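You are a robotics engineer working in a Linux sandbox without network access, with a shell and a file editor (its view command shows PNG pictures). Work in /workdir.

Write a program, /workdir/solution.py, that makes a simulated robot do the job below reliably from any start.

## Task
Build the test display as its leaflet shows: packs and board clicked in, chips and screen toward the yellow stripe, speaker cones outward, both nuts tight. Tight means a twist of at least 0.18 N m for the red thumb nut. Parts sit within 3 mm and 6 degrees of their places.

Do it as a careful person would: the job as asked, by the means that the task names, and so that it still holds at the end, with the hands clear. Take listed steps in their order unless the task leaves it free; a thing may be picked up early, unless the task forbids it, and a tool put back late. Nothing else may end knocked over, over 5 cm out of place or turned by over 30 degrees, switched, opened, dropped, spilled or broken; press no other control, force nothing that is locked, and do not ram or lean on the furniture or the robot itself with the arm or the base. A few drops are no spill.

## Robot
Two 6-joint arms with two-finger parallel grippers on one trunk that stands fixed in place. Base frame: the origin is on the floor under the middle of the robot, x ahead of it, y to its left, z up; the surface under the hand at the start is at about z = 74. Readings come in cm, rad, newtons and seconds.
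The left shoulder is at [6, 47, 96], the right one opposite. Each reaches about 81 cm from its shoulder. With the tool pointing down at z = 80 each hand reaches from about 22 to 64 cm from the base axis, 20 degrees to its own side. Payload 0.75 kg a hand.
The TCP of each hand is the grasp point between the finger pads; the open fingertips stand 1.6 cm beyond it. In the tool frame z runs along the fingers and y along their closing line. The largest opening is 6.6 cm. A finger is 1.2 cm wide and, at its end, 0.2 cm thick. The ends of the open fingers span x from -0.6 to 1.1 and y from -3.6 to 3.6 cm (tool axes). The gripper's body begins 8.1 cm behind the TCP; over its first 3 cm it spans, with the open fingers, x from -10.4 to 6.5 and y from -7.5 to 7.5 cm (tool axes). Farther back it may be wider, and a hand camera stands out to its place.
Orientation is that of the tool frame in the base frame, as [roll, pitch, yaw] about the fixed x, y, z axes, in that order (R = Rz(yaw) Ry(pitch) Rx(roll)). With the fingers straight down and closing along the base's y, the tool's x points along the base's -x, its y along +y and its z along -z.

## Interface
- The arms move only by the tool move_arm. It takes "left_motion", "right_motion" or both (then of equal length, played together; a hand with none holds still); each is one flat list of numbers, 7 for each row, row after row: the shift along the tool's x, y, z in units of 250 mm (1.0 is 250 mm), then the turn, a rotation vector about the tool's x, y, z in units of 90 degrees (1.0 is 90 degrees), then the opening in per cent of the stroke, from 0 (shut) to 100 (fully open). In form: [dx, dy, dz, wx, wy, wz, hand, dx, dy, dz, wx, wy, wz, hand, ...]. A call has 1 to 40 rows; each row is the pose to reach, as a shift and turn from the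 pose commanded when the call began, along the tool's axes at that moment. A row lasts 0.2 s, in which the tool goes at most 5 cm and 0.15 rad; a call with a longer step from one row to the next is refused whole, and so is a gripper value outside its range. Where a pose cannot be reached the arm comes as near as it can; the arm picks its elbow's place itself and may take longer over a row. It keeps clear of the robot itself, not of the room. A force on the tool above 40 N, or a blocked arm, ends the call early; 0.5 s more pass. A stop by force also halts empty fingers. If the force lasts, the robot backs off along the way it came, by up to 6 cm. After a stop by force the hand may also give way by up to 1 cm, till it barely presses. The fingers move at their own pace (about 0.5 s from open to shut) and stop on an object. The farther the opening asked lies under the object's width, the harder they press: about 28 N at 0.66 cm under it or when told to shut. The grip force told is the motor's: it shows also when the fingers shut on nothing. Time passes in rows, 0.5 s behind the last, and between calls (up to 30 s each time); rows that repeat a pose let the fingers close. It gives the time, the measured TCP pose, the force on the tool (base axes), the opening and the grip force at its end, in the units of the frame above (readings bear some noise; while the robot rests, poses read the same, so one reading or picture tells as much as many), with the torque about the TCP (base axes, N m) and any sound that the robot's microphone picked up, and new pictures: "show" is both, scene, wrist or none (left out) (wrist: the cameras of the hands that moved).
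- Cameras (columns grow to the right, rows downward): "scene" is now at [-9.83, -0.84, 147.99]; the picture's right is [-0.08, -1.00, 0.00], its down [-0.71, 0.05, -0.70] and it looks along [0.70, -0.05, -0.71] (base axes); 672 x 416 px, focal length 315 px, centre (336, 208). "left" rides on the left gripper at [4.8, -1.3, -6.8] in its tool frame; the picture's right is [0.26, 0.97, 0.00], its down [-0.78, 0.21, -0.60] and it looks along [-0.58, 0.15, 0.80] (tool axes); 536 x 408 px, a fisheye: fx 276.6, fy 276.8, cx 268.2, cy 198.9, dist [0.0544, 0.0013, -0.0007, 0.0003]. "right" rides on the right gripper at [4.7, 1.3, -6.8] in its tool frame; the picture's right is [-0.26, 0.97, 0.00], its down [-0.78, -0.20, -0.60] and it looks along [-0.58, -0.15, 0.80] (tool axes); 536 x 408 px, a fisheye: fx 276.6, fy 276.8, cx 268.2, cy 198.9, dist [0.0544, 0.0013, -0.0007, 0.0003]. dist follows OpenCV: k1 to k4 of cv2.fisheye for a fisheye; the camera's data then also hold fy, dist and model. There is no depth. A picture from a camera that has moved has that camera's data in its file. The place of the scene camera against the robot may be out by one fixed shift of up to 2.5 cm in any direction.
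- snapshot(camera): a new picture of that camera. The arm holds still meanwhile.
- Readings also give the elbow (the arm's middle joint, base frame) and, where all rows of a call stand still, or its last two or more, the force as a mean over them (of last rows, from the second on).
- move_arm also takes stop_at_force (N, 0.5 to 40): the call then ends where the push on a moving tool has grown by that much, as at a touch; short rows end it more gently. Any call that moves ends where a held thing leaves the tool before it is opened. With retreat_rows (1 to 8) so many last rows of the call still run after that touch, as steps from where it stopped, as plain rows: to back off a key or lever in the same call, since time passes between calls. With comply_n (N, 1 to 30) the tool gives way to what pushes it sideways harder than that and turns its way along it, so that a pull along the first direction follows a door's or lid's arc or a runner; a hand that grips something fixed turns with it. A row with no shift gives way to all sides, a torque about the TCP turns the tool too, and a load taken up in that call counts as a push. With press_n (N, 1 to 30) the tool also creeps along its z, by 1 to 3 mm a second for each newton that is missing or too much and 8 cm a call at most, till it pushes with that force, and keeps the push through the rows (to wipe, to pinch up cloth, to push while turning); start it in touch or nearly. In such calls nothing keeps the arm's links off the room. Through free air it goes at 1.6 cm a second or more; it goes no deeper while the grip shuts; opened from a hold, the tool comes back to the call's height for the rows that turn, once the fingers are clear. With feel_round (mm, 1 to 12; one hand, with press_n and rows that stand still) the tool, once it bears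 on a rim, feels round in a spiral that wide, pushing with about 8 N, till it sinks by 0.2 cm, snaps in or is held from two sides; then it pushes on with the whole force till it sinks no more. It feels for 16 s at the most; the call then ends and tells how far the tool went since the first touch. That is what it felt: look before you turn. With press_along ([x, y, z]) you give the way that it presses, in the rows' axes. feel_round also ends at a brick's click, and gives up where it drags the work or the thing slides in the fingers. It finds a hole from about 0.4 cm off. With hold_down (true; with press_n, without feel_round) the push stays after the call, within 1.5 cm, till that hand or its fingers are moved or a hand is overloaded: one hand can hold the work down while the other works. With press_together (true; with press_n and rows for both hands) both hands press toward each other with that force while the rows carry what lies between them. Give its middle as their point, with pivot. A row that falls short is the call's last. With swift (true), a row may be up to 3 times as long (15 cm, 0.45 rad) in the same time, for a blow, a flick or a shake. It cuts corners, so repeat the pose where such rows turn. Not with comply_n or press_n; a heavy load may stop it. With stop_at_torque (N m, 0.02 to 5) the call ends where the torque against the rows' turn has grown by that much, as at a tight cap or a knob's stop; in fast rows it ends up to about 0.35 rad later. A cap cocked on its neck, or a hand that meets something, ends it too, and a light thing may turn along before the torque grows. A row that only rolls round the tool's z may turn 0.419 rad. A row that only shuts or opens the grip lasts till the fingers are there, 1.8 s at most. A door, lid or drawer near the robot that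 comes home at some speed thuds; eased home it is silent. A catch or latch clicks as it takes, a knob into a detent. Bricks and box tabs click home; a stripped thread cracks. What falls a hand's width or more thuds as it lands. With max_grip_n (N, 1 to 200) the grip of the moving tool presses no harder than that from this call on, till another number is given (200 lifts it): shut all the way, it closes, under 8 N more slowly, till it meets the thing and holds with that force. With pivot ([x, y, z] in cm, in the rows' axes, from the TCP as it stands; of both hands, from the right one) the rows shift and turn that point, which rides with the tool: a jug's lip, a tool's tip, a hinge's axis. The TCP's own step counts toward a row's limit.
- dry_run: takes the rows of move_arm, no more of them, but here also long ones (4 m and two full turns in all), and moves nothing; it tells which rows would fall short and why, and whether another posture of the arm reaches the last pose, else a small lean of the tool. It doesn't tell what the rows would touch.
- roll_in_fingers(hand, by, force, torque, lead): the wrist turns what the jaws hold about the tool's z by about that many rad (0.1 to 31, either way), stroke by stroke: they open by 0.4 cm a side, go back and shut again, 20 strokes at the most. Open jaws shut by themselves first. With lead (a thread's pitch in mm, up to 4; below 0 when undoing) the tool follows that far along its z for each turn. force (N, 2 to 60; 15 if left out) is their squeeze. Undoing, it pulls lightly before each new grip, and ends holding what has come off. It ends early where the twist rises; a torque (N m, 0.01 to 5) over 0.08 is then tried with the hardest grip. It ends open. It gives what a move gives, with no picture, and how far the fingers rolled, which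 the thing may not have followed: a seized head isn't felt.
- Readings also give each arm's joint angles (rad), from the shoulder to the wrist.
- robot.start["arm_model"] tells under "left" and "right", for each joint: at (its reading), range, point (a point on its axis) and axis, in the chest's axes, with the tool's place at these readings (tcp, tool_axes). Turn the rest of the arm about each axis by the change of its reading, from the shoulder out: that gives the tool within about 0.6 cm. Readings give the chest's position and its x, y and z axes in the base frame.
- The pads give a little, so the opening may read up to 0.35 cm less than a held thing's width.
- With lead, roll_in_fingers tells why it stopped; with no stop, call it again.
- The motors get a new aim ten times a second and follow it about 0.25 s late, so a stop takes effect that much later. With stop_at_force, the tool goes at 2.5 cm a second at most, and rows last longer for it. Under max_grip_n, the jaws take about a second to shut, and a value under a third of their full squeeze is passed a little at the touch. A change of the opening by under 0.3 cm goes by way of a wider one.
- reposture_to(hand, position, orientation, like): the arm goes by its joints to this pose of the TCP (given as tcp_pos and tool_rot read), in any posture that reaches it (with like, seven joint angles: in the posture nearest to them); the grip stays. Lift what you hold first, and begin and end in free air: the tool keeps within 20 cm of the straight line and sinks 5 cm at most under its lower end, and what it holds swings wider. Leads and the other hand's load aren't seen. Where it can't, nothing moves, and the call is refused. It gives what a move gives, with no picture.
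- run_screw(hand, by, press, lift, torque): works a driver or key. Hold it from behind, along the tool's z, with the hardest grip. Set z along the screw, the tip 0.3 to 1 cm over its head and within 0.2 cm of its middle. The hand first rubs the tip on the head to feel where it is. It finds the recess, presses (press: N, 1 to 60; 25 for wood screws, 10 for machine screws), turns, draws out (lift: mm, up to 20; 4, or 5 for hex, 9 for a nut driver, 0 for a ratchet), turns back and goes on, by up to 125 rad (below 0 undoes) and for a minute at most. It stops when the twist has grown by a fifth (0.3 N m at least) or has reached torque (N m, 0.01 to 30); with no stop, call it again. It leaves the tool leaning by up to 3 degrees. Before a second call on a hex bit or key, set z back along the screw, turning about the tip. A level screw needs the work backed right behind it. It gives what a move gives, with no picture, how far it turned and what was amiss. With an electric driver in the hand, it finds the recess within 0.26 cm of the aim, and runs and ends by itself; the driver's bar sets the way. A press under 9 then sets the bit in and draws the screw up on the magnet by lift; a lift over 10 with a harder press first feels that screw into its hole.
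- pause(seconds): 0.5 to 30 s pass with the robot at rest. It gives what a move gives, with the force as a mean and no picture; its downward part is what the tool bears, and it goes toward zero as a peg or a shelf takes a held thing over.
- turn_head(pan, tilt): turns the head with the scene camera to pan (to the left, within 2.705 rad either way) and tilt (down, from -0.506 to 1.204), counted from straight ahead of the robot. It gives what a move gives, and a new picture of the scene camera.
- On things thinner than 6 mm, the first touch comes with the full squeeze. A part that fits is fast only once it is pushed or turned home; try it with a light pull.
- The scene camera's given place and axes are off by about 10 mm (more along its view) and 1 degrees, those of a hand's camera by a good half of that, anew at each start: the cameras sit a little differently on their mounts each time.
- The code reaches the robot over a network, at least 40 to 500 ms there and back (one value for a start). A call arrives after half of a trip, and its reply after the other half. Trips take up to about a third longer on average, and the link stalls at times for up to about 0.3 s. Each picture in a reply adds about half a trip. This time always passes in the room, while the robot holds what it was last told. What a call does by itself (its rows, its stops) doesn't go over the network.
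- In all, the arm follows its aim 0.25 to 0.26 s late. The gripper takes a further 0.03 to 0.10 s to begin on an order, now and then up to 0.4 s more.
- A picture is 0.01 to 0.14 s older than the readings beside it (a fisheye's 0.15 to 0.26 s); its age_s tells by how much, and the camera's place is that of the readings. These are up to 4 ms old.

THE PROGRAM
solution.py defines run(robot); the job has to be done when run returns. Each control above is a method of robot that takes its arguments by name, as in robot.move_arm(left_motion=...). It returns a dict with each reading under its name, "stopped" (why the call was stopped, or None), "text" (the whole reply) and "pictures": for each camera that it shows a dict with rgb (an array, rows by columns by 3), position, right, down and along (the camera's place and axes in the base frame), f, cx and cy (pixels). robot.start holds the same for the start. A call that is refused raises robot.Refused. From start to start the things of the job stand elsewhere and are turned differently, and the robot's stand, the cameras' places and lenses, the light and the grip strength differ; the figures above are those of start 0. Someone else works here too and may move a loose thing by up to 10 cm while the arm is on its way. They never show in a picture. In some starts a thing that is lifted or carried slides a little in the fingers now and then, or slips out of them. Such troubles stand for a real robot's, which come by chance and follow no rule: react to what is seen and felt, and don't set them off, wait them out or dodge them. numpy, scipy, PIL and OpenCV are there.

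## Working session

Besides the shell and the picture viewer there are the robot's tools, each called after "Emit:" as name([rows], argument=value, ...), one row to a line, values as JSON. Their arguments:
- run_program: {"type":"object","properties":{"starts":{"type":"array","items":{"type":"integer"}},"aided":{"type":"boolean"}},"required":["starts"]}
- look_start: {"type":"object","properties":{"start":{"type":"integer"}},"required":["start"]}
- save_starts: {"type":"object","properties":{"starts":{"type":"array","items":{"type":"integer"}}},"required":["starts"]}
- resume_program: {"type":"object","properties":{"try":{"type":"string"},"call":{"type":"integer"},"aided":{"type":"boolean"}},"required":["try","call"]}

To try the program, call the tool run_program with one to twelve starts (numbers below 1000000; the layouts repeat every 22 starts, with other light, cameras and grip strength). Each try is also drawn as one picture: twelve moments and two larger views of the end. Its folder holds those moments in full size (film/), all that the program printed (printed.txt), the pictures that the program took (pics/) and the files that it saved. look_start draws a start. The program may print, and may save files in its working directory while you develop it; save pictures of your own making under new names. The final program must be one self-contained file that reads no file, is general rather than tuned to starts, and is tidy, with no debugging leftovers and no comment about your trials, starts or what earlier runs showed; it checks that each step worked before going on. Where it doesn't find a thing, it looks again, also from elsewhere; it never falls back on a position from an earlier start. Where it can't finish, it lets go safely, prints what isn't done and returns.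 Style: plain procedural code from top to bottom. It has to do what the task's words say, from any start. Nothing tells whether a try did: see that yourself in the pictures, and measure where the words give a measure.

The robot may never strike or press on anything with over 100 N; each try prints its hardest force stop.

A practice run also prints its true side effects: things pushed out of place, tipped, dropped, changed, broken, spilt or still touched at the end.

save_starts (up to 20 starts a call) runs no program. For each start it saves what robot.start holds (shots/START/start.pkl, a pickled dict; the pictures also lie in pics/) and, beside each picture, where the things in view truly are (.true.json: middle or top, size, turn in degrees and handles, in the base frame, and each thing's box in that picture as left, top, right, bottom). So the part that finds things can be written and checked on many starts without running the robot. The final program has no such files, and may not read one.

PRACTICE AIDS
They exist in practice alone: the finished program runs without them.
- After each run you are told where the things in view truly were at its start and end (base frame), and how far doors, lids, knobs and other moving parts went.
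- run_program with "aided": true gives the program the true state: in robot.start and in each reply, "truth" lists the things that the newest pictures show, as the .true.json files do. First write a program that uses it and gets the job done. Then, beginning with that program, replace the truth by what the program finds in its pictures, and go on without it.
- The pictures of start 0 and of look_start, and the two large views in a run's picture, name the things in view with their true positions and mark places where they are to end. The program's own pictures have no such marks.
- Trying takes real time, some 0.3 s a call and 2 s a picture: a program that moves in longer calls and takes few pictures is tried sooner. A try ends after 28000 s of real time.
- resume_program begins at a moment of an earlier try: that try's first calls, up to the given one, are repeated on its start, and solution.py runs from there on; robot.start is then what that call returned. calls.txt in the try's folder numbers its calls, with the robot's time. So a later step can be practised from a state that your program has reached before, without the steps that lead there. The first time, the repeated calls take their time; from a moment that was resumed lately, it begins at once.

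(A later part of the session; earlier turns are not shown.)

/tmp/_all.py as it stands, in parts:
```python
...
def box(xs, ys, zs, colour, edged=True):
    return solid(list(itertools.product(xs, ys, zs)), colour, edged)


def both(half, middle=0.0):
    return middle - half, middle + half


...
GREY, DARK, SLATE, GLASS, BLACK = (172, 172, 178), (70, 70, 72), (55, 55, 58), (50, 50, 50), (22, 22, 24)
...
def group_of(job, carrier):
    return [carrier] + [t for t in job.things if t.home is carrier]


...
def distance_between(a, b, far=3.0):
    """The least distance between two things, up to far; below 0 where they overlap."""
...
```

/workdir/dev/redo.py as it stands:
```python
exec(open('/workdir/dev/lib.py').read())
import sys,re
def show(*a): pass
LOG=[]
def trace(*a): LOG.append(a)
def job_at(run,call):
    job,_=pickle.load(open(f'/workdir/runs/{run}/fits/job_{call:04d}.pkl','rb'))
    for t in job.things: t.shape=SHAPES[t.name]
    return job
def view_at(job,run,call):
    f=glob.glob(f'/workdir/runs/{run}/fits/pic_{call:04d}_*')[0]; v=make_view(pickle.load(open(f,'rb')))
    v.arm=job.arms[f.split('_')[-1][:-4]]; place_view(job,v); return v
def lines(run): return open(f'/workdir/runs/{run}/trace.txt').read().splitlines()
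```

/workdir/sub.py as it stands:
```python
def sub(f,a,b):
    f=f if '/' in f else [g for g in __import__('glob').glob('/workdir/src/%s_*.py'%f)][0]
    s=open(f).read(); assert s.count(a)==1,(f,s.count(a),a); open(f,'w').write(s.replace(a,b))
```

```bash
cd /workdir && ls && wc -l src/*.py
```

```text
build.py
dev
fv.py
mont.py
pics
runs
shots
solution.py
src
src_bak_0500
src_v1
start0
sub.py
tr.sh
v
   131 src/a_geom.py
   121 src/b_solid.py
   126 src/c_parts.py
   255 src/d_vision.py
   124 src/e_calib.py
    55 src/f_room.py
   162 src/g_motion.py
   216 src/h_plan.py
   134 src/i_look.py
   236 src/j_find.py
   273 src/k_skills.py
    89 src/l_nuts.py
   131 src/m_job.py
  2053 total
```

```bash
cd /workdir && cat src/h_plan.py
```

```text
# ----------------------------------------------------------------------------------------------
# Planning: which hand takes a part how, so that it can also put it in
# ----------------------------------------------------------------------------------------------
# ways: (turn of the tool about the part in degrees, width gripped); depth: of the fingertips under the top;
# asides: how far from the middle it may be held; turns: how many seatings look the same; draw: lift out of
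# its holder; drop: way down into its seat; wiggle: degrees. For those that go in corner first, each along x
# and y: foot: half size; lean: degrees; inset: of the low corner as it dips in; pull: newtons that draw it
# into the seat's corner
def kind_of(ways, depth, asides, turns, draw, drop, wiggle, foot=None, lean=(0, 0), inset=(0, 0), pull=(0, 0)):
    return Record(ways=ways, depth=depth, asides=asides, turns=turns, draw=draw, drop=drop, wiggle=wiggle,
                  foot=foot and np.array(foot), lean=np.array(lean), inset=np.array(inset), pull=np.array(pull))


def across(width):
    return [(90, width), (270, width)]


KINDS = {
    "pack": kind_of(across(2.0) + [(0, 3.8), (180, 3.8)], 2.8, [0], 2, 2.0, 0.5, 1.5, (1.0, 1.9), (9, 5), (0.22, 0.25), (1.2, 1.2)),
    "board": kind_of(across(0.12), 1.05, [0], 1, 2.2, 0.68, 1.5, (0.06, 2.95), (6, 4), (0.18, 0.25), (1.6, 0.8)),
    "post": kind_of([(a, 2.0) for a in range(0, 360, 90)], 2.8, [0], 4, 3.2, 10.3, 3.0),
    "speaker": kind_of(across(0.5), 1.6, [0, 0.9, -0.9], 1, 2.2, 8.0, 1.5, (0.26, 2.45), (9, 4), (0.18, 0.15), (1.3, 1.0)),
    "wall": kind_of(across(0.5), 1.5, [0, 2, -2], 2, 2.2, 8.0, 0.8, (0.26, 6.23), (9, 2), (0.18, 0.15), (1.3, 1.0)),
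    "screen": kind_of(across(0.5), 1.6, [0, 2, -2], 1, 2.2, 8.0, 0.8, (0.26, 6.25), (9, 2), (0.18, 0.15), (1.3, 1.0)),
    "lid": kind_of(across(1.3), 1.4, [0, 1.2, -1.2, 2.4, -2.4], 2, 2.0, 1.8, 0.5),
    "nut": kind_of([(a, 2.5) for a in range(0, 360, 20)], 1.1, [0], 1, 2.0, 0.8, 8.0),
}
# in the leaflet's order: name, kind, place on the base, turn in degrees
SEATS = ([(f"{side} pack", "pack", (1.1, y, 1.2), 0) for side, y in (("left", 2.6), ("right", -2.6))]
         + [("driver board", "board", (-1.4, 0, 1.7), 0)]
         + [(f"{'back' if x > 0 else 'front'} {'left' if y > 0 else 'right'} post", "post", (x, y, 1.2), 0) for x, y in RODS]
         + [("right speaker", "speaker", (0, -6.8, 1.7), 90), ("left speaker", "speaker", (0, 6.8, 1.7), -90),
            ("back wall", "wall", (3, 0, 1.7), 0), ("screen", "screen", (-3, 0, 1.7), 0), ("lid", "lid", (0, 0, 9.7), 0),
            ("front left nut", "nut", (-3, 6.8, NUT_LEVEL + THREAD), 0), ("back right nut", "nut", (3, -6.8, NUT_LEVEL + THREAD), 0)])
CLICKING = ("pack", "board")
TILTS = np.array([0, 7, -7, 14, -14, 21, -21, 28, -28, 35, -35, 42, -42, 50, -50, 58, -58, 75, -75, 90, -90])
TIPPED_GRIPS = {"pack": [(0, 0, 1.0), (0, 0, 1.6), (0, 0, -1.4), (0, 0, -3.2)], "nut": [(0, 0, 0.3)]}
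TRAY_SPOTS = [(x, y, STOCK_LEVEL) for x, y in ((-8.7, -3.5), (-8.7, 0), (-8.7, 3.5), (1.4, -3.5), (1.4, 0), (1.4, 3.5))]
HOP = 4.0  # the cost of setting a part down and taking it anew


def tool_pose(point, yaw, tilt):
    """The tool with its pads at the point, pointing down but for a tilt about its closing line."""
    return pose(point, rot(EZ * yaw) @ rot(EY * -tilt) @ DOWN) @ pose(-PAD)


def grip_at(name, yaw, tilt, off=(0, 0, 0)):
    """The tool's pose in the frame of a part that it holds; a nut lies a little nearer to the wrist's axis."""
    point = np.array([0, 0, SHAPES[name].high[2] - KINDS[name].depth + 0.55]) + off
    return tool_pose(point, yaw * DEG, tilt * DEG) @ shift(x=0.08 * (name == "nut"))


def corner_pose(kind, corner, depth, inward, leaning, twist=0.0):
    """A part's pose in its seat's frame, leaning on a low corner that lies so deep under the seat's rim."""
    foot, (about_y, about_x) = np.r_[kind.foot * corner, 0], kind.lean * corner * leaning
    place = foot + np.r_[-kind.inset * corner * inward, kind.drop - depth]
    return pose(place, rot(np.array([-about_x, about_y, twist]) * DEG)) @ pose(-foot)


def hover_pose(kind, corner):
    return shift(z=kind.drop + 0.5) if kind.foot is None else corner_pose(kind, corner, -0.5, 1, 1)


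def corner_for(job, arm, stop):
    """The seat's corner that lies toward the arm's shoulder, or toward the only post that guides the part."""
    T = job.base.T @ stop.place
    corner = np.where((SHOULDER[arm.name] - T[:3, 3]) @ T[:3, :2] > 0, 1.0, -1.0)
    return np.array([corner[0], stop.guide or corner[1]])


def grips_of(part):
    """The ways to hold a part: the tool's pose in the part's frame, and as it is before the jaws turn the part square."""
    kind, tipped, grips = KINDS[part.name], lean(part.T) > 12 * DEG, []
    twists = (0, 8, -8, 16, -16, 24, -24) if part.name == "lid" else (0,)
    shifts = [(0, aside, 0) for aside in kind.asides] + TIPPED_GRIPS.get(part.name, []) * int(tipped)
    for (yaw, width), tilt, off, twist in itertools.product(kind.ways, TILTS, shifts, twists):
        if abs(tilt) <= 50 or tipped:
            grips.append(Record(T=grip_at(part.name, yaw, tilt, off), loose=grip_at(part.name, yaw + twist, tilt, off),
                                width=width, tilt=tilt, odd=off[2] != 0,
                                cost=0.3 * (width > 3) + norm(off) / 1.5 + (twist / 10) ** 2))
    return grips


def stop_at(job, T, rise, seat=False, cost=0.0, short=0.0, guide=0):
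    """A place for a part: rise is its way up from there, short how far above it the hand lets go."""
    return Record(place=inv(job.base.T) @ T, rise=rise, seat=seat, cost=cost, short=short, guide=guide)


def seats_at(job, name, point, yaw, guide=0):
    kind = KINDS[name]
    shorts = (0, 0.6, 1.2) if kind.drop > 5 and kind.foot is not None else (0,)
    turns = np.arange(kind.turns) * 2 * np.pi / kind.turns
    return [stop_at(job, job.base.T @ pose(point, rot(EZ * (yaw * DEG + a))), kind.drop + 1, True, short * 3 + 3 * abs(guide), short, guide)
            for a in turns for short in shorts]


def stations_for(job, part, label=None):
    """Where a part can wait for another grip: a speaker in the posts' free slots, what stands well on the table or the tray."""
    stops = []
    if part.name == "speaker":
        for other, name, point, yaw in SEATS:
            if name == "speaker" and other not in job.seated:
                stops += seats_at(job, name, point, yaw + 180) + seats_at(job, name, point, yaw) * (other != label)
        stops += [stop for side in (1, -1) for stop in seats_at(job, "speaker", (-3, side * 3.8, 1.7), 0, side)]
    if part.name in ("pack", "post", "nut"):
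        tips = [0, -np.sign(part.T[2, 0]) * 90] if part.name == "pack" and lean(part.T) > 55 * DEG else [0]
        spots = [*job.spots, *apply(job.tray.T, TRAY_SPOTS)]
        for spot, yaw, tip in itertools.product(spots, range(0, 360, 20), tips):
            R = rot(EZ * yaw * DEG) @ rot(EY * tip * DEG)
            height = -((part.shape.outline - part.shape.middle) @ R[2]).min()
            stops.append(stop_at(job, pose(spot + EZ * height, R) @ pose(-part.shape.middle), 2.0))
    return stops


def effort(job, arm, part, stop, grips, first):
    """How awkward each grip is for the arm at a stop."""
    T, tools = job.base.T @ stop.place, np.array([grip.loose if first else grip.T for grip in grips])
    poses = [shift(z=stop.short) @ T, shift(z=stop.rise) @ T]
    if stop.seat:
        poses.append(shift(z=1.5) @ T @ hover_pose(KINDS[part.name], corner_for(job, arm, stop)))
    slope = np.arccos(np.clip(-(T @ tools)[:, 2, 2], -1, 1)) / DEG
    askew = (np.abs((T @ tools)[:, 2, 1]) > 0.6) | (np.array([grip.odd for grip in grips]) & stop.seat)
    ease = (2.5 if part.name == "nut" else 25) if stop.seat else 40
    return np.max([strain(arm, P @ tools) for P in poses], 0) + np.where(askew, np.inf, (slope / ease) ** 2)


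def cheapest_route(table, tolls, goals):
    """The best chain of (from, grip, to) from stop 0 to one of the last stops, in three moves at the most."""
    spent, chains, best = np.r_[0, np.full(len(table) - 1, np.inf)], [[]] * len(table), (np.inf, None)
    for hop in range(3):
        taking = spent[:, None] + table
        putting = taking.min(0) + tolls + table
        grips, sources = putting.argmin(1), taking.argmin(0)
        spent, chains = putting.min(1) + HOP, [chains[sources[g]] + [(sources[g], g, k)] for k, g in enumerate(grips)]
        last = len(table) - goals + spent[-goals:].argmin()
        best = min(best, (spent[last], chains[last]), key=lambda b: b[0])
        spent[0] = spent[-goals:] = np.inf
    return best


def crowding(job, part, stop, arm, tool, width):
    """The cost of the tightest spot for the opened hand at a stop; what the part rests on only has to be cleared."""
    T = shift(z=stop.short) @ job.base.T @ stop.place
    hand = hand_thing(arm, T @ tool, width + (0.4 if stop.seat else 0.7))
    over = apply(hand.T, hand.shape.outline)[:, 2].min() - apply(T, part.shape.outline)[:, 2].min()
    aloof = min([2.2] + [distance_between(hand, t, 2.2) for t in group_of(job, job.base) if t is not part and not stop.seat])
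    hand.T = shift(z=np.clip(0.7 - over, 0, 0.4)) @ hand.T
    room = min(room_for(job, hand, [part], 0.7), over + 0.3 * (over > 0.1))
    return np.inf if room < 0.08 else ((0.7 - room) / 0.25) ** 2 + ((2.2 - aloof) / 0.35) ** 2


def is_free(job, part, stop):
    return stop.seat or room_for(job, thing(part.name, part.shape, shift(z=1.3) @ job.base.T @ stop.place), [part], 1.5) > 1.2


def refuge(job, move):
    """Where the held part can be left in its present grip: on the easiest station, or else where it came from."""
    stops = [stop for stop in stations_for(job, move.part) if not stop.seat and is_free(job, move.part, stop)]
    costs = np.array([effort(job, move.arm, move.part, stop, [move.grip], False)[0] for stop in stops])
    fitting = (stops[k] for k in np.argsort(costs)
               if costs[k] + crowding(job, move.part, stops[k], move.arm, move.grip.T, move.grip.width) < np.inf)
    return next(fitting, move.start)


def plan(job, part, stations, goals):
    """The first move of the easiest way to bring a part to one of the goals, or None."""
    kind, grips = KINDS[part.name], grips_of(part)
    start = stop_at(job, part.T, kind.drop + 2.5 if part.home is job.base else kind.draw)
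    stops, options = [start, *stations, *goals], list(itertools.product(job.arms.values(), grips))
    table = np.array([np.concatenate([effort(job, arm, part, stop, grips, stop is start) for arm in job.arms.values()])
                      + (stop.cost if stop is start or is_free(job, part, stop) else np.inf) for stop in stops])
    tolls, checked, best = np.array([grip.cost for _, grip in options]), set(), (np.inf, None)
    for patience in itertools.count(0.0, 0.05):
        hope, route = cheapest_route(table, tolls, len(goals))
        if best[0] <= hope + patience:
            break
        for k, g in {(k, g) for source, g, target in route for k in (source, target)} - checked:
            arm, grip = options[g]
            table[k, g] += crowding(job, part, stops[k], arm, grip.T if k else grip.loose, grip.width)
            checked.add((k, g))
        best = min(best, (sum(table[a, g] + tolls[g] + table[b, g] + HOP for a, g, b in route), route), key=lambda b: b[0])
    cost, route = best
    if route is None:
        return None
    trace("plan", part.name, cost, [(options[g][0].name, int(options[g][1].tilt), options[g][1].width, round(options[g][1].cost, 1), stops[k].short) for _, g, k in route])
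    arm, grip = options[route[0][1]]
    return Record(part=part, arm=arm, grip=grip, start=start, goal=stops[route[0][2]], last=len(route) == 1, cost=cost)


def unused(job, name):
    return [t for t in job.things if t.name == name and not among(t, job.seated.values())]


def next_move(job, label, name, point, yaw):
    """The next move toward filling a seat; where no part can be gripped, one that clears a neighbour out of the way."""
    def best_move():
        moves = [plan(job, part, stations_for(job, part, label), seats_at(job, name, point, yaw)) for part in parts]
        return min(filter(None, moves), key=lambda move: move.cost, default=None)

    things, parts = job.things, unused(job, name)
    move = best_move()
    for other in [t for t in unused(job, "post") + unused(job, "nut") if any(0 < norm(middle(t) - middle(p)) < 12 for p in parts)]:
        if move:
            break
        job.things = [t for t in things if t is not other]
        helps = best_move()
        job.things = things
        if helps:
            stations = stations_for(job, other)
            for stop in stations:
                stop.cost = -norm(stop.place[:2, 3] - helps.goal.place[:2, 3]) / 2
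            move = plan(job, other, [], stations)
            move = move and Record(**{**vars(move), "last": False})
    return move
```

```bash
cd /workdir && cat src/c_parts.py src/f_room.py dev/t41.py
```

```text
# ----------------------------------------------------------------------------------------------
# The kit. Each frame has its origin under the middle, x toward the back and y along the length
# ----------------------------------------------------------------------------------------------
GREY, DARK, SLATE, GLASS, BLACK = (172, 172, 178), (70, 70, 72), (55, 55, 58), (50, 50, 50), (22, 22, 24)
WHITE, CREAM, ALU, STEEL = (225, 222, 205), (225, 218, 198), (190, 190, 188), (150, 150, 150)
YELLOW, GOLD, ORANGE, RED = (225, 190, 50), (230, 190, 110), (200, 130, 30), (205, 45, 40)
GREEN, TEAL, BLUE, NAVY, SKY = (40, 95, 45), (30, 140, 145), (40, 90, 200), (20, 60, 110), (150, 185, 215)
TABLE_TOP = 74.0
RODS = [(a * 3.0, b * 6.8) for a in (1, -1) for b in (1, -1)]
ROD_TOP, PLAIN_ROD_TOP = 11.5, 10.7  # the rods at the front left and the back right are threaded and taller
NUT_LEVEL, THREAD, PITCH = 10.12, 0.57, 0.095  # a tight nut's height, its way down the thread, and that of one turn


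def base_shape():
    pockets = [(both(1.03, x), both(1.03, y)) for x, y in RODS] + [(both(1.03, 1.1), both(1.93, y)) for y in both(2.6)]
    solids = [box(both(5), both(8.8), (0, 1.2), DARK), box((-4.78, -4.17), both(5.43), (1.7, 1.71), YELLOW),
              box(both(0.11, -1.4), both(3), (1.7, 2.33), DARK)]
    solids += pocketed(both(4.9), both(8.7), (1.2, 1.696), pockets, DARK)
    solids += pocketed(both(4.9), both(8.7), (1.696, 1.7), pockets, GREY)
    solids += frame(both(0.4, -1.4), both(3.32), both(0.11, -1.4), both(3), (1.7, 2.38), WHITE)
    solids += [box(both(0.3, 1.1), both(0.25, y + k), (1.2, 1.25), GOLD) for y in both(2.6) for k in (-1, 0, 1)]
    rods = [(x, y, ROD_TOP if x * y < 0 else PLAIN_ROD_TOP) for x, y in RODS]
    solids += [disc(x, y, [(0.23, 1.2), (0.23, top - 0.2), (0.12, top)], STEEL) for x, y, top in rods]
    return shape(solids, [(both(5), both(8.8), (0, 1.7)), (both(0.4, -1.4), both(3.3), (1.7, 2.4))]
                 + [(both(0.22, x), both(0.22, y), (1.7, top)) for x, y, top in rods])


def pack_shape():
    cuts = [(a, b, z) for a, b in ((0, 0.15), (0.15, 0), (0.045, 0.045)) for z in (0.9, 6.45)]
    cuts += [(0.045, 0.15, 6.555), (0.15, 0.045, 6.555), (0.15, 0.15, 6.6)]
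    body = solid([(sx * (1 - a), sy * (1.89 - b), z) for sx in (-1, 1) for sy in (-1, 1) for a, b, z in cuts], BLUE)
    return shape([body, box(both(1), both(1.9), (0, 0.9), SLATE), box(both(1.01), both(1.3), (3.03, 5.07), WHITE)])


def board_shape():
    return shape([box(both(0.06), both(4.2), (0.65, 6.4), GREEN), box(both(0.06), both(2.95), (0, 0.65), GOLD),
                  box((-0.3, 0), both(1.2), (2.7, 5), SLATE), box((-0.3, 0), (-3.17, -2.19), (3.68, 4.66), SLATE)])


def post_shape():
    corners = [box((a * 0.32, a * 0.99), (b * 0.32, b * 0.99), (0, 8.5), ALU) for a in (-1, 1) for b in (-1, 1)]
    return shape(corners + [box(both(0.52), both(0.52), (0, 8.5), ALU), disc(0, 0, [(0.26, -0.005), (0.26, 8.505)], DARK)])


def speaker_shape():
    return shape([box(both(0.26), both(2.45), (0, 7.9), RED), face_disc(0, 4.45, 1.76, (-0.29, 0), SLATE),
                  face_disc(0, 4.45, 0.98, (0, 0.93), ALU)],
                 [(both(0.27), both(2.45), (0, 7.9)), ((0, 0.93), both(1), both(1, 4.45))])


def wall_shape():
    return shape([box(both(0.26), both(6.23), (0, 7.9), TEAL)]
                 + [box(both(0.27), both(0.15, k * 0.697), (1.8, 6.2), SLATE) for k in range(-6, 7)])


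def screen_shape():
    return shape([box(both(0.28), both(6.25), (0, 7.9), GLASS), box((-0.285, -0.28), both(5.56), (0.6, 7.55), NAVY, False),
                  box((-0.29, -0.28), both(2.08), (0.15, 0.55), GREY), box((0.28, 0.285), both(5.63), (0.4, 7.56), CREAM),
                  box((0.28, 0.29), both(1.46), (0.5, 2.57), ORANGE)])


def lid_shape():
    solids = [box(both(4.2), both(8), (0, 0.42), YELLOW), box(both(0.65), both(3.75), (1.9, 2.35), YELLOW)]
    solids += [box(both(0.65), (s * 2.65, s * 3.75), (0.42, 1.9), YELLOW) for s in (-1, 1)]
    solids += [disc(x, y, [(0.27, -0.005), (0.27, 0.425)], (120, 95, 30)) for x, y in RODS]
    return shape(solids, [(both(4.2), both(8), (0, 0.42)), (both(0.65), both(3.75), (0.42, 2.4))])


def nut_shape():
    return shape([disc(0, 0, [(1.31, 0.45), (1.31, 1.5)], RED, 24), disc(0, 0, [(0.5, 0), (0.5, 0.45)], RED),
                  disc(0, 0, [(0.28, -0.005), (0.28, 1.505)], (60, 20, 20))],
                 [(both(a), both(b), (0, 1.5)) for a, b in ((1.28, 0.45), (0.45, 1.28), (0.98, 0.98))])


def rack_shape():
    slots = [(both(w, x), both(half, y), (0.6, 1.4)) for x, y, w, half in (
        (-10.5, 0, 0.6, 6.6), (-3.5, 0, 0.45, 3.3), (3.5, 4.1, 0.6, 2.8), (3.5, -4.1, 0.6, 2.8), (10.5, 0, 0.6, 6.6))]
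    return shape([rounded(both(13), both(7.8), 0.6, (0, 0.6), CREAM)] + [box(*s, CREAM) for s in slots],
                 [(both(13), both(7.8), (0, 0.6))] + slots)


def tray_shape():
    rims = [s for y in both(3.6) for s in frame(both(1.3, -2.5), both(2.2, y), both(1.05, -2.5), both(1.95, y), (0.6, 1.1), CREAM)]
    return shape([rounded(both(13), both(7), 0.6, (0, 0.6), CREAM)] + rims,
                 [(both(13), both(7), (0, 0.6))] + [np.c_[s.points.min(0), s.points.max(0)] for s in rims])


def finger_solid(side, width, levels):
    return solid([(x, side * (width / 2 + y), z) for xs, ys, z in levels for x in xs for y in ys], BLACK)


SHAPES = {"base": base_shape(), "pack": pack_shape(), "board": board_shape(), "post": post_shape(),
          "speaker": speaker_shape(), "wall": wall_shape(), "screen": screen_shape(), "lid": lid_shape(),
          "nut": nut_shape(), "rack": rack_shape(), "tray": tray_shape()}
# what the rack and the tray hold, and where
STOCK = {"rack": [("screen", -10.5, 0), ("board", -3.5, 0), ("speaker", 3.5, 4.1), ("speaker", 3.5, -4.1), ("wall", 10.5, 0)],
         "tray": [("post", x, y) for x in (5, 10.5) for y in (3.5, -3.5)]}
STOCK_LEVEL, LID_LEVEL = 0.6, 1.5
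DECK = ((-20, 18), both(70), (70, 83.3))  # the robot's own, on which the arms stand
TABLE = shape([box((0, 90), both(90), (70, TABLE_TOP), SKY, False), box(*DECK, DARK, False)])
ROBOT = shape([box(*DECK, DARK)], [DECK] + [(both(9, 6), both(9, y), (83, 100)) for y in both(47)])
FINGER_TIP = [((-0.13, 0.88), (0, 0.14), 1.56), ((-1.41, 1.59), (0.35, 1.72), -2)]
FINGER_ROOT = [FINGER_TIP[1], ((-2.6, 2.2), (0.5, 3.2), -5.5), ((-2.4, 2.2), (0.5, 3.2), -8.1)]
FINGER_BULGE = [((1, 1.6), (0.35, 1.7), -1.8), ((1, 3.2), (0.5, 2.8), -4.3), ((1, 3.2), (0.5, 3.2), -6),
                ((1, 2.5), (0.5, 3.2), -8.1)]
PAD = np.array([0.33, 0.0, 1.0])


@functools.cache
def finger_shapes(width):
    """The fingers' tips, whose outline is known well, and the rest of them."""
    tips = shape([finger_solid(s, width, FINGER_TIP) for s in (-1, 1)])
    tips.edges = tips.edges[np.maximum(tips.edges[:, 2], tips.edges[:, 5]) > 0]
    return tips, shape([finger_solid(s, width, levels) for s in (-1, 1) for levels in (FINGER_ROOT, FINGER_BULGE)])


@functools.cache
def hand_shape(hand, width):
    tips, roots = finger_shapes(width)
    body = [box(both(3.2), both(7.5), (-11.5, -8.1), BLACK), box((-10.4, 0), both(3), (-14, -9.3), BLACK),
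            box((3.3, 6.5), both(1.5, SIDE[hand] * 1.3), (-10, -6), BLACK), box((-4, 4.5), both(4), (-24, -11), BLACK)]
    whole = shape(tips.solids + roots.solids + body)
    whole.outline = np.vstack([edge_points(tips.solids, 0.3), edge_points(roots.solids + body, 0.8)])
    return whole


# ----------------------------------------------------------------------------------------------
# Room: how near the hand and what it holds come to the things on the table
# ----------------------------------------------------------------------------------------------
def box_distance(points, form):
    over = np.maximum(form.bulk[:, None, :, 0] - points, points - form.bulk[:, None, :, 1])
    return float((np.linalg.norm(np.maximum(over, 0), axis=2) + np.minimum(over.max(2), 0)).min(initial=9.0))


def within(points, form, margin):
    return points[((points > form.low - margin) & (points < form.high + margin)).all(1)]


def distance_between(a, b, far=3.0):
    """The least distance between two things, up to far; below 0 where they overlap."""
    least = far
    if norm(apply(a.T, a.shape.middle) - apply(b.T, b.shape.middle)) > a.shape.radius + b.shape.radius + far:
        return least
    for one, other in ((a, b), (b, a)):
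        points = within(apply(inv(other.T) @ one.T, one.shape.outline), other.shape, far)
        if len(points) and other.name == "hand":
            least = min(least, *((points @ s.planes[:, :3].T + s.planes[:, 3]).max(1).min() for s in other.shape.solids))
        elif len(points):
            least = min(least, box_distance(points, other.shape))
    return least


def hand_thing(arm, T, width):
    return thing("hand", hand_shape(arm.name, round(min(width, 6.6) + 0.05, 1)), T)


def room_for(job, item, skip=(), far=3.0, arm=None):
    """How far a hand or a part stays from the table, the robot, the leaflets behind the work, the things and arm's other hand."""
    points = apply(item.T, item.shape.outline)
    height = points[:, 2] - TABLE_TOP
    least = min(far, height.min(), (job.back + 0.35 * height - points[:, 0]).min())
    offset = sum(a.errors[6:9] for a in job.arms.values()) / 2
    least = min(least, box_distance(within(points - offset, ROBOT, far + 1.4), ROBOT) - 1.4)
    for other in job.things:
        if not any(other is s for s in skip) and not any(other is a.held for a in job.arms.values()):
            least = min(least, distance_between(item, other, far))
    if arm:
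        other = other_arm(job, arm)
        least = min(least, distance_between(item, hand_thing(other, tool_of(other), other.width), far))
    return least


def strain(arm, T):
    """How awkward a tool pose, or each of a stack, is for the arm; infinite where it is out of reach."""
    q = inverse(arm.name, pose(-arm.errors[6:9]) @ T) - arm.errors[:6]
    bend, roll, pitch, spin = q[..., 2] - ELBOW_BEND, q[..., 3], q[..., 4], q[..., 5]
    beyond = (bend < 0.3) | (pitch < 0.4) | (np.abs(roll) > 1.45) | ((q < JOINT_LOW + 0.12) | (q > JOINT_HIGH - 0.12)).any(-1)
    cost = (np.maximum(0.85 - bend, 0) / 0.3) ** 2 + (np.maximum(0.8 - pitch, 0) / 0.4) ** 2 + (spin / 3) ** 2 * 0.5
    return np.where(beyond, np.inf, cost)
# nut plans from the real 'lid' checkpoints
exec(open('/workdir/dev/redo.py').read())
for d in sorted(glob.glob('runs/01[37]_start*')):
    L=[l for l in lines(d[5:]) if 'CHECKPOINT lid' in l]
    if not L: continue
    job,_=pickle.load(open(f'{d}/state_{int(L[0].split()[0]):04d}.pkl','rb'))
    for t in job.things: t.shape=SHAPES[t.name]
    for t in unused(job,'nut'): set_to_rest(job,t)
    o=''
    for label,name,point,yaw in SEATS[12:]:
        for k in range(4):
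            m=next_move(job,label,name,point,yaw)
            if not m: o+='NONE'; break
            m.part.T=job.base.T@m.goal.place; o+=' %s%d'%(m.arm.name[0],m.grip.tilt)
            h=hand_thing(m.arm,m.part.T@m.grip.T,3.2)
            if m.last: o+='(%.1f)|'%m.cost; job.seated[label]=m.part; break
            o+='%s r%.1f c%.1f>'%(m.goal.place[:3,3].round(0),min(distance_between(h,t) for t in job.things if t is not m.part),m.cost)
    print(d[5:],job.base.T[:2,3].round(0),o,flush=True)
```

```bash
cd /workdir && cat src/m_job.py src/l_nuts.py
```

```text
# ----------------------------------------------------------------------------------------------
# The job
# ----------------------------------------------------------------------------------------------
def report(label, trouble):
    print(f"{label}: {trouble}")
    trace("TROUBLE", trouble)


def get_clear(job, move):
    """After trouble: lifts the hand out of the work, with the part if it still has it; tells whether it has."""
    arm, part = move.arm, move.part
    park(job, other_arm(job, arm))
    if not (arm.held and arm.width > max(move.grip.width - 0.5, 0.02)):
        arm.held = job.part = None
        set_fingers(job, arm, max(move.grip.width + 0.9, arm.width))
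    lowest = part.T[2, 3] if arm.held else tool_of(arm)[2, 3] - 2
    glide(job, arm, shift(z=max(TABLE_TOP + ROD_TOP + 1 - lowest, 1.5)) @ tool_of(arm), step=0.6)
    return bool(arm.held)


def deliver(job, move):
    """Puts the held part in its seat or on its station, after finding the base anew if that fails."""
    for attempt in range(3):
        try:
            if move.goal.seat:
                return put_in(job, move)
            return require(set_down(job, move.arm, move.goal.place), f"the {move.part.name} does not stand")
        except RuntimeError as trouble:
            if attempt == 2 or not get_clear(job, move):
                raise
            report(move.part.name, trouble)
            park(job, move.arm)
            require(find_again(job, job.base), "the base is lost")


def carry_out(job, move):
    """Takes a part and puts it in a seat or on a station; tells whether it is seen to sit there."""
    arm, part = move.arm, move.part
    take(job, move)
    deliver(job, move)
    let_go(job, arm, move.grip.width)
    part.home = job.base if move.goal.seat else None
    return sits_right(job, arm, part, move.goal.place) or (move.goal.seat and part.name in CLICKING and has_clicked(job))


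def put_away(job, move):
    """Leaves the held part on a station, or else where it came from."""
    arm, part, kind, stop = move.arm, move.part, KINDS[move.part.name], refuge(job, move)
    try:
        if stop is move.start and move.home and kind.foot is not None:
            seat, corner = stop.place @ shift(z=(0.8 - kind.drop) * (move.home is not job.base)), corner_for(job, arm, stop)
            bring(job, arm, seat @ hover_pose(kind, corner))
            any(enter_by_corner(job, arm, seat, corner) for attempt in range(3))
        else:
            set_down(job, arm, stop.place)
    except RuntimeError as trouble:
        report(part.name, trouble)
        T = job.base.T @ stop.place @ inv(arm.grip)
        travel(job, arm, shift(z=stop.rise) @ T)
        glide(job, arm, T, step=0.4)
    let_go(job, arm, move.grip.width)
    part.T, part.home = job.base.T @ stop.place, move.home if stop is move.start else None


def fill_seat(job, label, name, point, yaw):
    """Tells whether the part got into its seat."""
    for attempt in range(9):
        if name in TINTS and sum(t.name == name for t in job.things) < 2:
            find_loose(job, [name], job.base.T[:3, 3])
        move = next_move(job, label, name, point, yaw)
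        if not move:
            report(label, f"no way to take a {name}")
            for part in unused(job, name):
                find_again(job, part)
            continue
        trace("MOVE", label, move.part.name, move.arm.name, move.grip.tilt, move.last)
        try:
            if carry_out(job, move) and move.last:
                job.seated[label] = move.part
                return True
        except RuntimeError as trouble:
            report(label, trouble)
            if get_clear(job, move):
                put_away(job, move)
            find_again(job, move.part)
    return False


def tighten(job, label):
    """Tells whether the nut got tight."""
    for attempt in range(3):
        try:
            if screw_down(job, job.seated[label]):
                return True
        except RuntimeError as trouble:
            report(label, trouble)
            find_again(job, job.base)
    return False


def build(job):
    for label, name, point, yaw in SEATS:
        if label not in job.seated and not fill_seat(job, label, name, point, yaw):
            return
        if label not in job.done and (name != "nut" or tighten(job, label)):
            job.done.append(label)
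        checkpoint(job, label)


def wind_up(job):
    """Takes the hands away and tells what is not done."""
    for arm in job.arms.values():
        try:
            park(job, arm)
        except (RuntimeError, job.robot.Refused) as trouble:
            report("parking", trouble)
    missing = [label for label, *_ in SEATS if label not in job.done]
    print("Not done: " + ", ".join(missing) if missing else "The display is built.")


def run(robot):
    job = make_job(robot)
    try:
        require(survey(job), "the kit was not found")
        checkpoint(job, "surveyed")
        build(job)
    except (RuntimeError, robot.Refused) as trouble:
        report("Giving up", trouble)
    wind_up(job)


# ----------------------------------------------------------------------------------------------
# Screwing a nut down
# ----------------------------------------------------------------------------------------------
TIGHT, AMPLE = 0.26, 0.38  # N m as read, which takes in the wrist's friction
NOTCH = 0.065  # rad from one pose of a stroke to the next


def stroke_for(job, arm, nut):
    """The tool's poses in the nut's frame along the longest clockwise stroke; the tool leans if the arm is too short."""
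    def is_easy(grip):
        hand = hand_thing(arm, shift(z=-THREAD) @ nut.T @ grip, 3.6)
        return strain(arm, nut.T @ grip) < np.inf and room_for(job, hand, [nut], 0.5) > 0.05

    ahead = np.arctan2(*apply(inv(nut.T), SHOULDER[arm.name])[1::-1]) + np.pi
    best = []
    for tilt in (0, 9, 16, 23):
        halves = [list(itertools.takewhile(is_easy, (grip_at("nut", (ahead + way * (k + 0.5) * NOTCH) / DEG, tilt) for k in range(38))))
                  for way in (1, -1)]
        best = max(best, halves[0][::-1] + halves[1], key=len)
        if len(best) * NOTCH > 1.8:
            break
    return best


def swing(job, arm, nut, grips, press=0.0, **options):
    joints = [joints_for(arm, nut.T @ grip) for grip in grips]
    return follow(job, arm, joints, [load_for(arm, q, middle(nut), -EZ * press) for q in joints], hold=1, **options)


def twist_home(job, arm, nut, grips):
    """Turns on notch by notch, at most till the fingers have slid over a corner of the nut; tells whether it is tight."""
    twists = []
    for grip in grips[:17]:
        reply = swing(job, arm, nut, [grip], 1.0)
        twists.append(-read_pose(reply, arm.name)[:3, 2] @ reply[arm.name + "_torque"])
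        trace("twist", len(twists), twists[-1], arm.width)
        if twists[-1] > AMPLE:
            return True
    return sorted(twists)[-2] > TIGHT


def turn_nut(job, arm, nut, grips):
    """Runs the nut down with a light grip till it is snug, then tightens it with the full one; tells whether it is tight."""
    turned, snug, floor = 0.0, False, job.base.T[2, 3] + NUT_LEVEL
    while turned < 1.6 * THREAD / PITCH * 2 * np.pi:
        loosen(job, PART, freedom([0.04, 0.04, 0.01], 0))
        measure(job, take_view(job, arm), nut)
        require(settle(job, arm, nut.T @ grips[0], tolerance=0.12), "the hand does not get round the nut")
        set_fingers(job, arm, 0, 5, max_grip_n=200 if snug else 15)
        require(abs(arm.width - 2.45) < 0.3, "the grip on the nut is amiss")
        if not snug:
            snug = bool(swing(job, arm, nut, grips[2::2], 1.5, stop_at_torque=0.12)["stopped"])
        elif twist_home(job, arm, nut, grips[1:]):
            return True
        else:
            snug = False
        reached = int(np.argmin([norm(gap(tool_of(arm), nut.T @ grip)[3:]) for grip in grips]))
        turned += max(reached * NOTCH, 0.5)
        nut.T[2, 3] = max(nut.T[2, 3] - reached * NOTCH / (2 * np.pi) * PITCH, floor)
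        trace("stroke", turned, snug, apply(inv(job.base.T), nut.T[:3, 3]), arm.width)
        set_fingers(job, arm, 3.6)
        swing(job, arm, nut, grips[:reached + 1:2][::-1])
    return False


def screw_down(job, nut):
    """Tightens a nut that sits on its rod; tells whether it is then tight and seen down on the lid."""
    place = pose(np.r_[apply(inv(job.base.T), nut.T[:3, 3])[:2], NUT_LEVEL])
    strokes = [(arm, stroke_for(job, arm, nut)) for arm in job.arms.values()]
    arm, grips = max(strokes, key=lambda s: len(s[1]) - (s[1] and strain(s[0], nut.T @ s[1][0]) or 0))
    trace("SCREW", arm.name, len(grips), lean(grips[0] @ pose(R=DOWN)) / DEG)
    require(len(grips) > 8, "no hand can turn the nut")
    park(job, other_arm(job, arm))
    try:
        travel(job, arm, shift(z=3.5) @ nut.T @ grips[0], 100)
        attend(job, nut, freedom([0.15, 0.15, 0.03], 0.1))
        require(measure(job, take_view(job, arm), nut), "the nut is not where it was")
        arm.opening = 3.8 / 0.066
        glide(job, arm, shift(z=1.8) @ nut.T @ grips[0], step=0.6, hold=1)
        require(settle(job, arm, shift(z=1.8) @ nut.T @ grips[0], tolerance=0.15, height=0.4), "the hand does not get over the nut")
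        glide(job, arm, nut.T @ grips[0], step=0.6)
        tight = turn_nut(job, arm, nut, grips)
    finally:
        job.part = None
        set_fingers(job, arm, 3.8, max_grip_n=200)
        glide(job, arm, pose(way_up(tool_of(arm)) * 4.5) @ tool_of(arm), step=0.7)
    return sits_right(job, arm, nut, place, False) and tight
```

```bash
cd /workdir && python3 - <<'E'
from sub import sub
sub('h', """    aloof = min([2.2] + [distance_between(hand, t, 2.2) for t in group_of(job, job.base) if t is not part and not stop.seat])
""", "")
sub('h', " + ((2.2 - aloof) / 0.35) ** 2", "")
sub('c', "box(both(3.2), both(7.5), (-11.5, -8.1), BLACK)", "box((-3.2, 4.6), both(8.1), (-11.5, -7.6), BLACK)")
E
cat sub.py; cat dev/t21.py; time python3 dev/t41.py
```

```text
def sub(f,a,b):
    f=f if '/' in f else [g for g in __import__('glob').glob('/workdir/src/%s_*.py'%f)][0]
    s=open(f).read(); assert s.count(a)==1,(f,s.count(a),a); open(f,'w').write(s.replace(a,b))
exec(open('/workdir/dev/lib.py').read())
sh=open('/workdir/dev/shim.py').read(); exec(sh[sh.index('NAMES ='):].replace('def seed','import json\ndef seed'))
LOG=[]
def trace(*a): LOG.append(a)
def fake_job(s,sign=1):
    st,tr=shot(s); job=make_job(Record(start=st)); job.things=seed(s); get=lambda n:[t for t in job.things if t.name==n]
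    job.base=get('base')[0]; job.back=job.base.T[0,3]+22
    for t in job.things:
        if t.tilt>10:
            m=middle(t); t.T=pose(m,t.T[:3,:3]@rot(EY*t.tilt*DEG*sign))@pose(-t.shape.middle)
            alt=thing(t.name,t.shape,pose(m,rot(EZ*heading(t.T))@rot(-EY*t.tilt*DEG*sign))@pose(-t.shape.middle))
            if t.name=='pack' and t.tilt<60 and alt.T[0,2]>t.T[0,2]: t.T=alt.T
    b=job.base.T[:3,3]; job.spots=[np.array([b[0]-10.6,b[1]+y,74]) for y in(-12,-8,-4,0,4,8,12)]+[np.array([b[0]-8.8,b[1]+y,74]) for y in(-4,0,4)]; job.tray=get('tray')[0]
    return job
if __name__=='__main__':
  for a in sys.argv[1:]:
    s=abs(int(a)); job=fake_job(s,-1 if a[0]=='-' else 1); t0=time.time(); out=[]
    for label,name,point,yaw in SEATS:
        o=name[:4]+' '
        for k in range(6):
            m=next_move(job,label,name,point,yaw)
            if not m: o+='NONE!!'; t=([t for t in job.things if t.name==name and not among(t,job.seated.values())]+[thing(name,SHAPES[name],np.eye(4))])[0]; t.T=job.base.T@pose(point,rot(EZ*yaw*DEG)); break
            t=m.part; g=m.grip; t.T=job.base.T@m.goal.place; t.home=job.base if m.goal.seat else None
            o+='%s%s%d%s%s%s%s'%('' if t.name==name else '['+t.name+']',m.arm.name[0].upper(),g.tilt,'w' if g.width>3 else '','+%.1f'%g.cost if g.cost>.3 else '','s%.1f'%m.goal.short if m.goal.short else '','g' if m.goal.guide else '')
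            if m.last: o+='(%.0f)'%(m.cost-4); break
            o+='>'
        out.append(o); job.seated[label]=t
    print(a,'|'.join(out),'%.0fs'%(time.time()-t0),flush=True)
013_start25 [ 41. -10.]  r0(4.2)| r0(4.5)|
013_start33 [37. -5.]  r0(4.8)| r0(4.4)|
013_start35 [37. -4.]  r0(4.8)| r0(4.2)|
013_start36 [36.  7.]  r0[-11. -12.   0.] r2.3 c8.5> l0(4.2)| r0(5.0)|
013_start38 [46. -9.]  r0(6.1)| r0(4.2)|
017_start27 [41. -0.]  r0[-11.  -4.   0.] r0.5 c9.9> l0(4.9)| r-21[  5. -23.   1.] r0.6 c13.1> r0(4.3)|
017_start28 [42.  6.]  r0[-11.  -8.   0.] r0.6 c9.3> l0(4.1)| r7(14.2)|
017_start29 [42.  0.]  r0[-11.  -4.   0.] r0.4 c10.7> l0(4.6)| r0(5.5)|
017_start30 [41.  1.]  r14[-11.  -4.   0.] r2.2 c9.9> l0(5.3)| r0(4.2)|
017_start31 [37. -4.]  r0(4.9)| r0(4.6)|
017_start32 [47. -3.]  r7[-11.   4.   0.] r0.6 c13.3> l0(9.0)| r0(4.8)|
017_start34 [36.  1.]  l0(5.3)| r-35[  6. -20.   1.] r0.6 c11.1> r0(4.0)|
017_start37 [41. -0.]  r0[-11.  -4.   0.] r0.4 c15.0> l0(6.0)| r0(4.7)|
017_start39 [ 41. -10.]  r0(4.3)| r0(6.1)|
017_start40 [ 35. -15.]  r0(4.6)| r0(5.0)|
017_start42 [41. -5.]  r0(7.7)| r0(4.1)|
real	1m59.402s
user	1m50.302s
sys	0m9.030s
```

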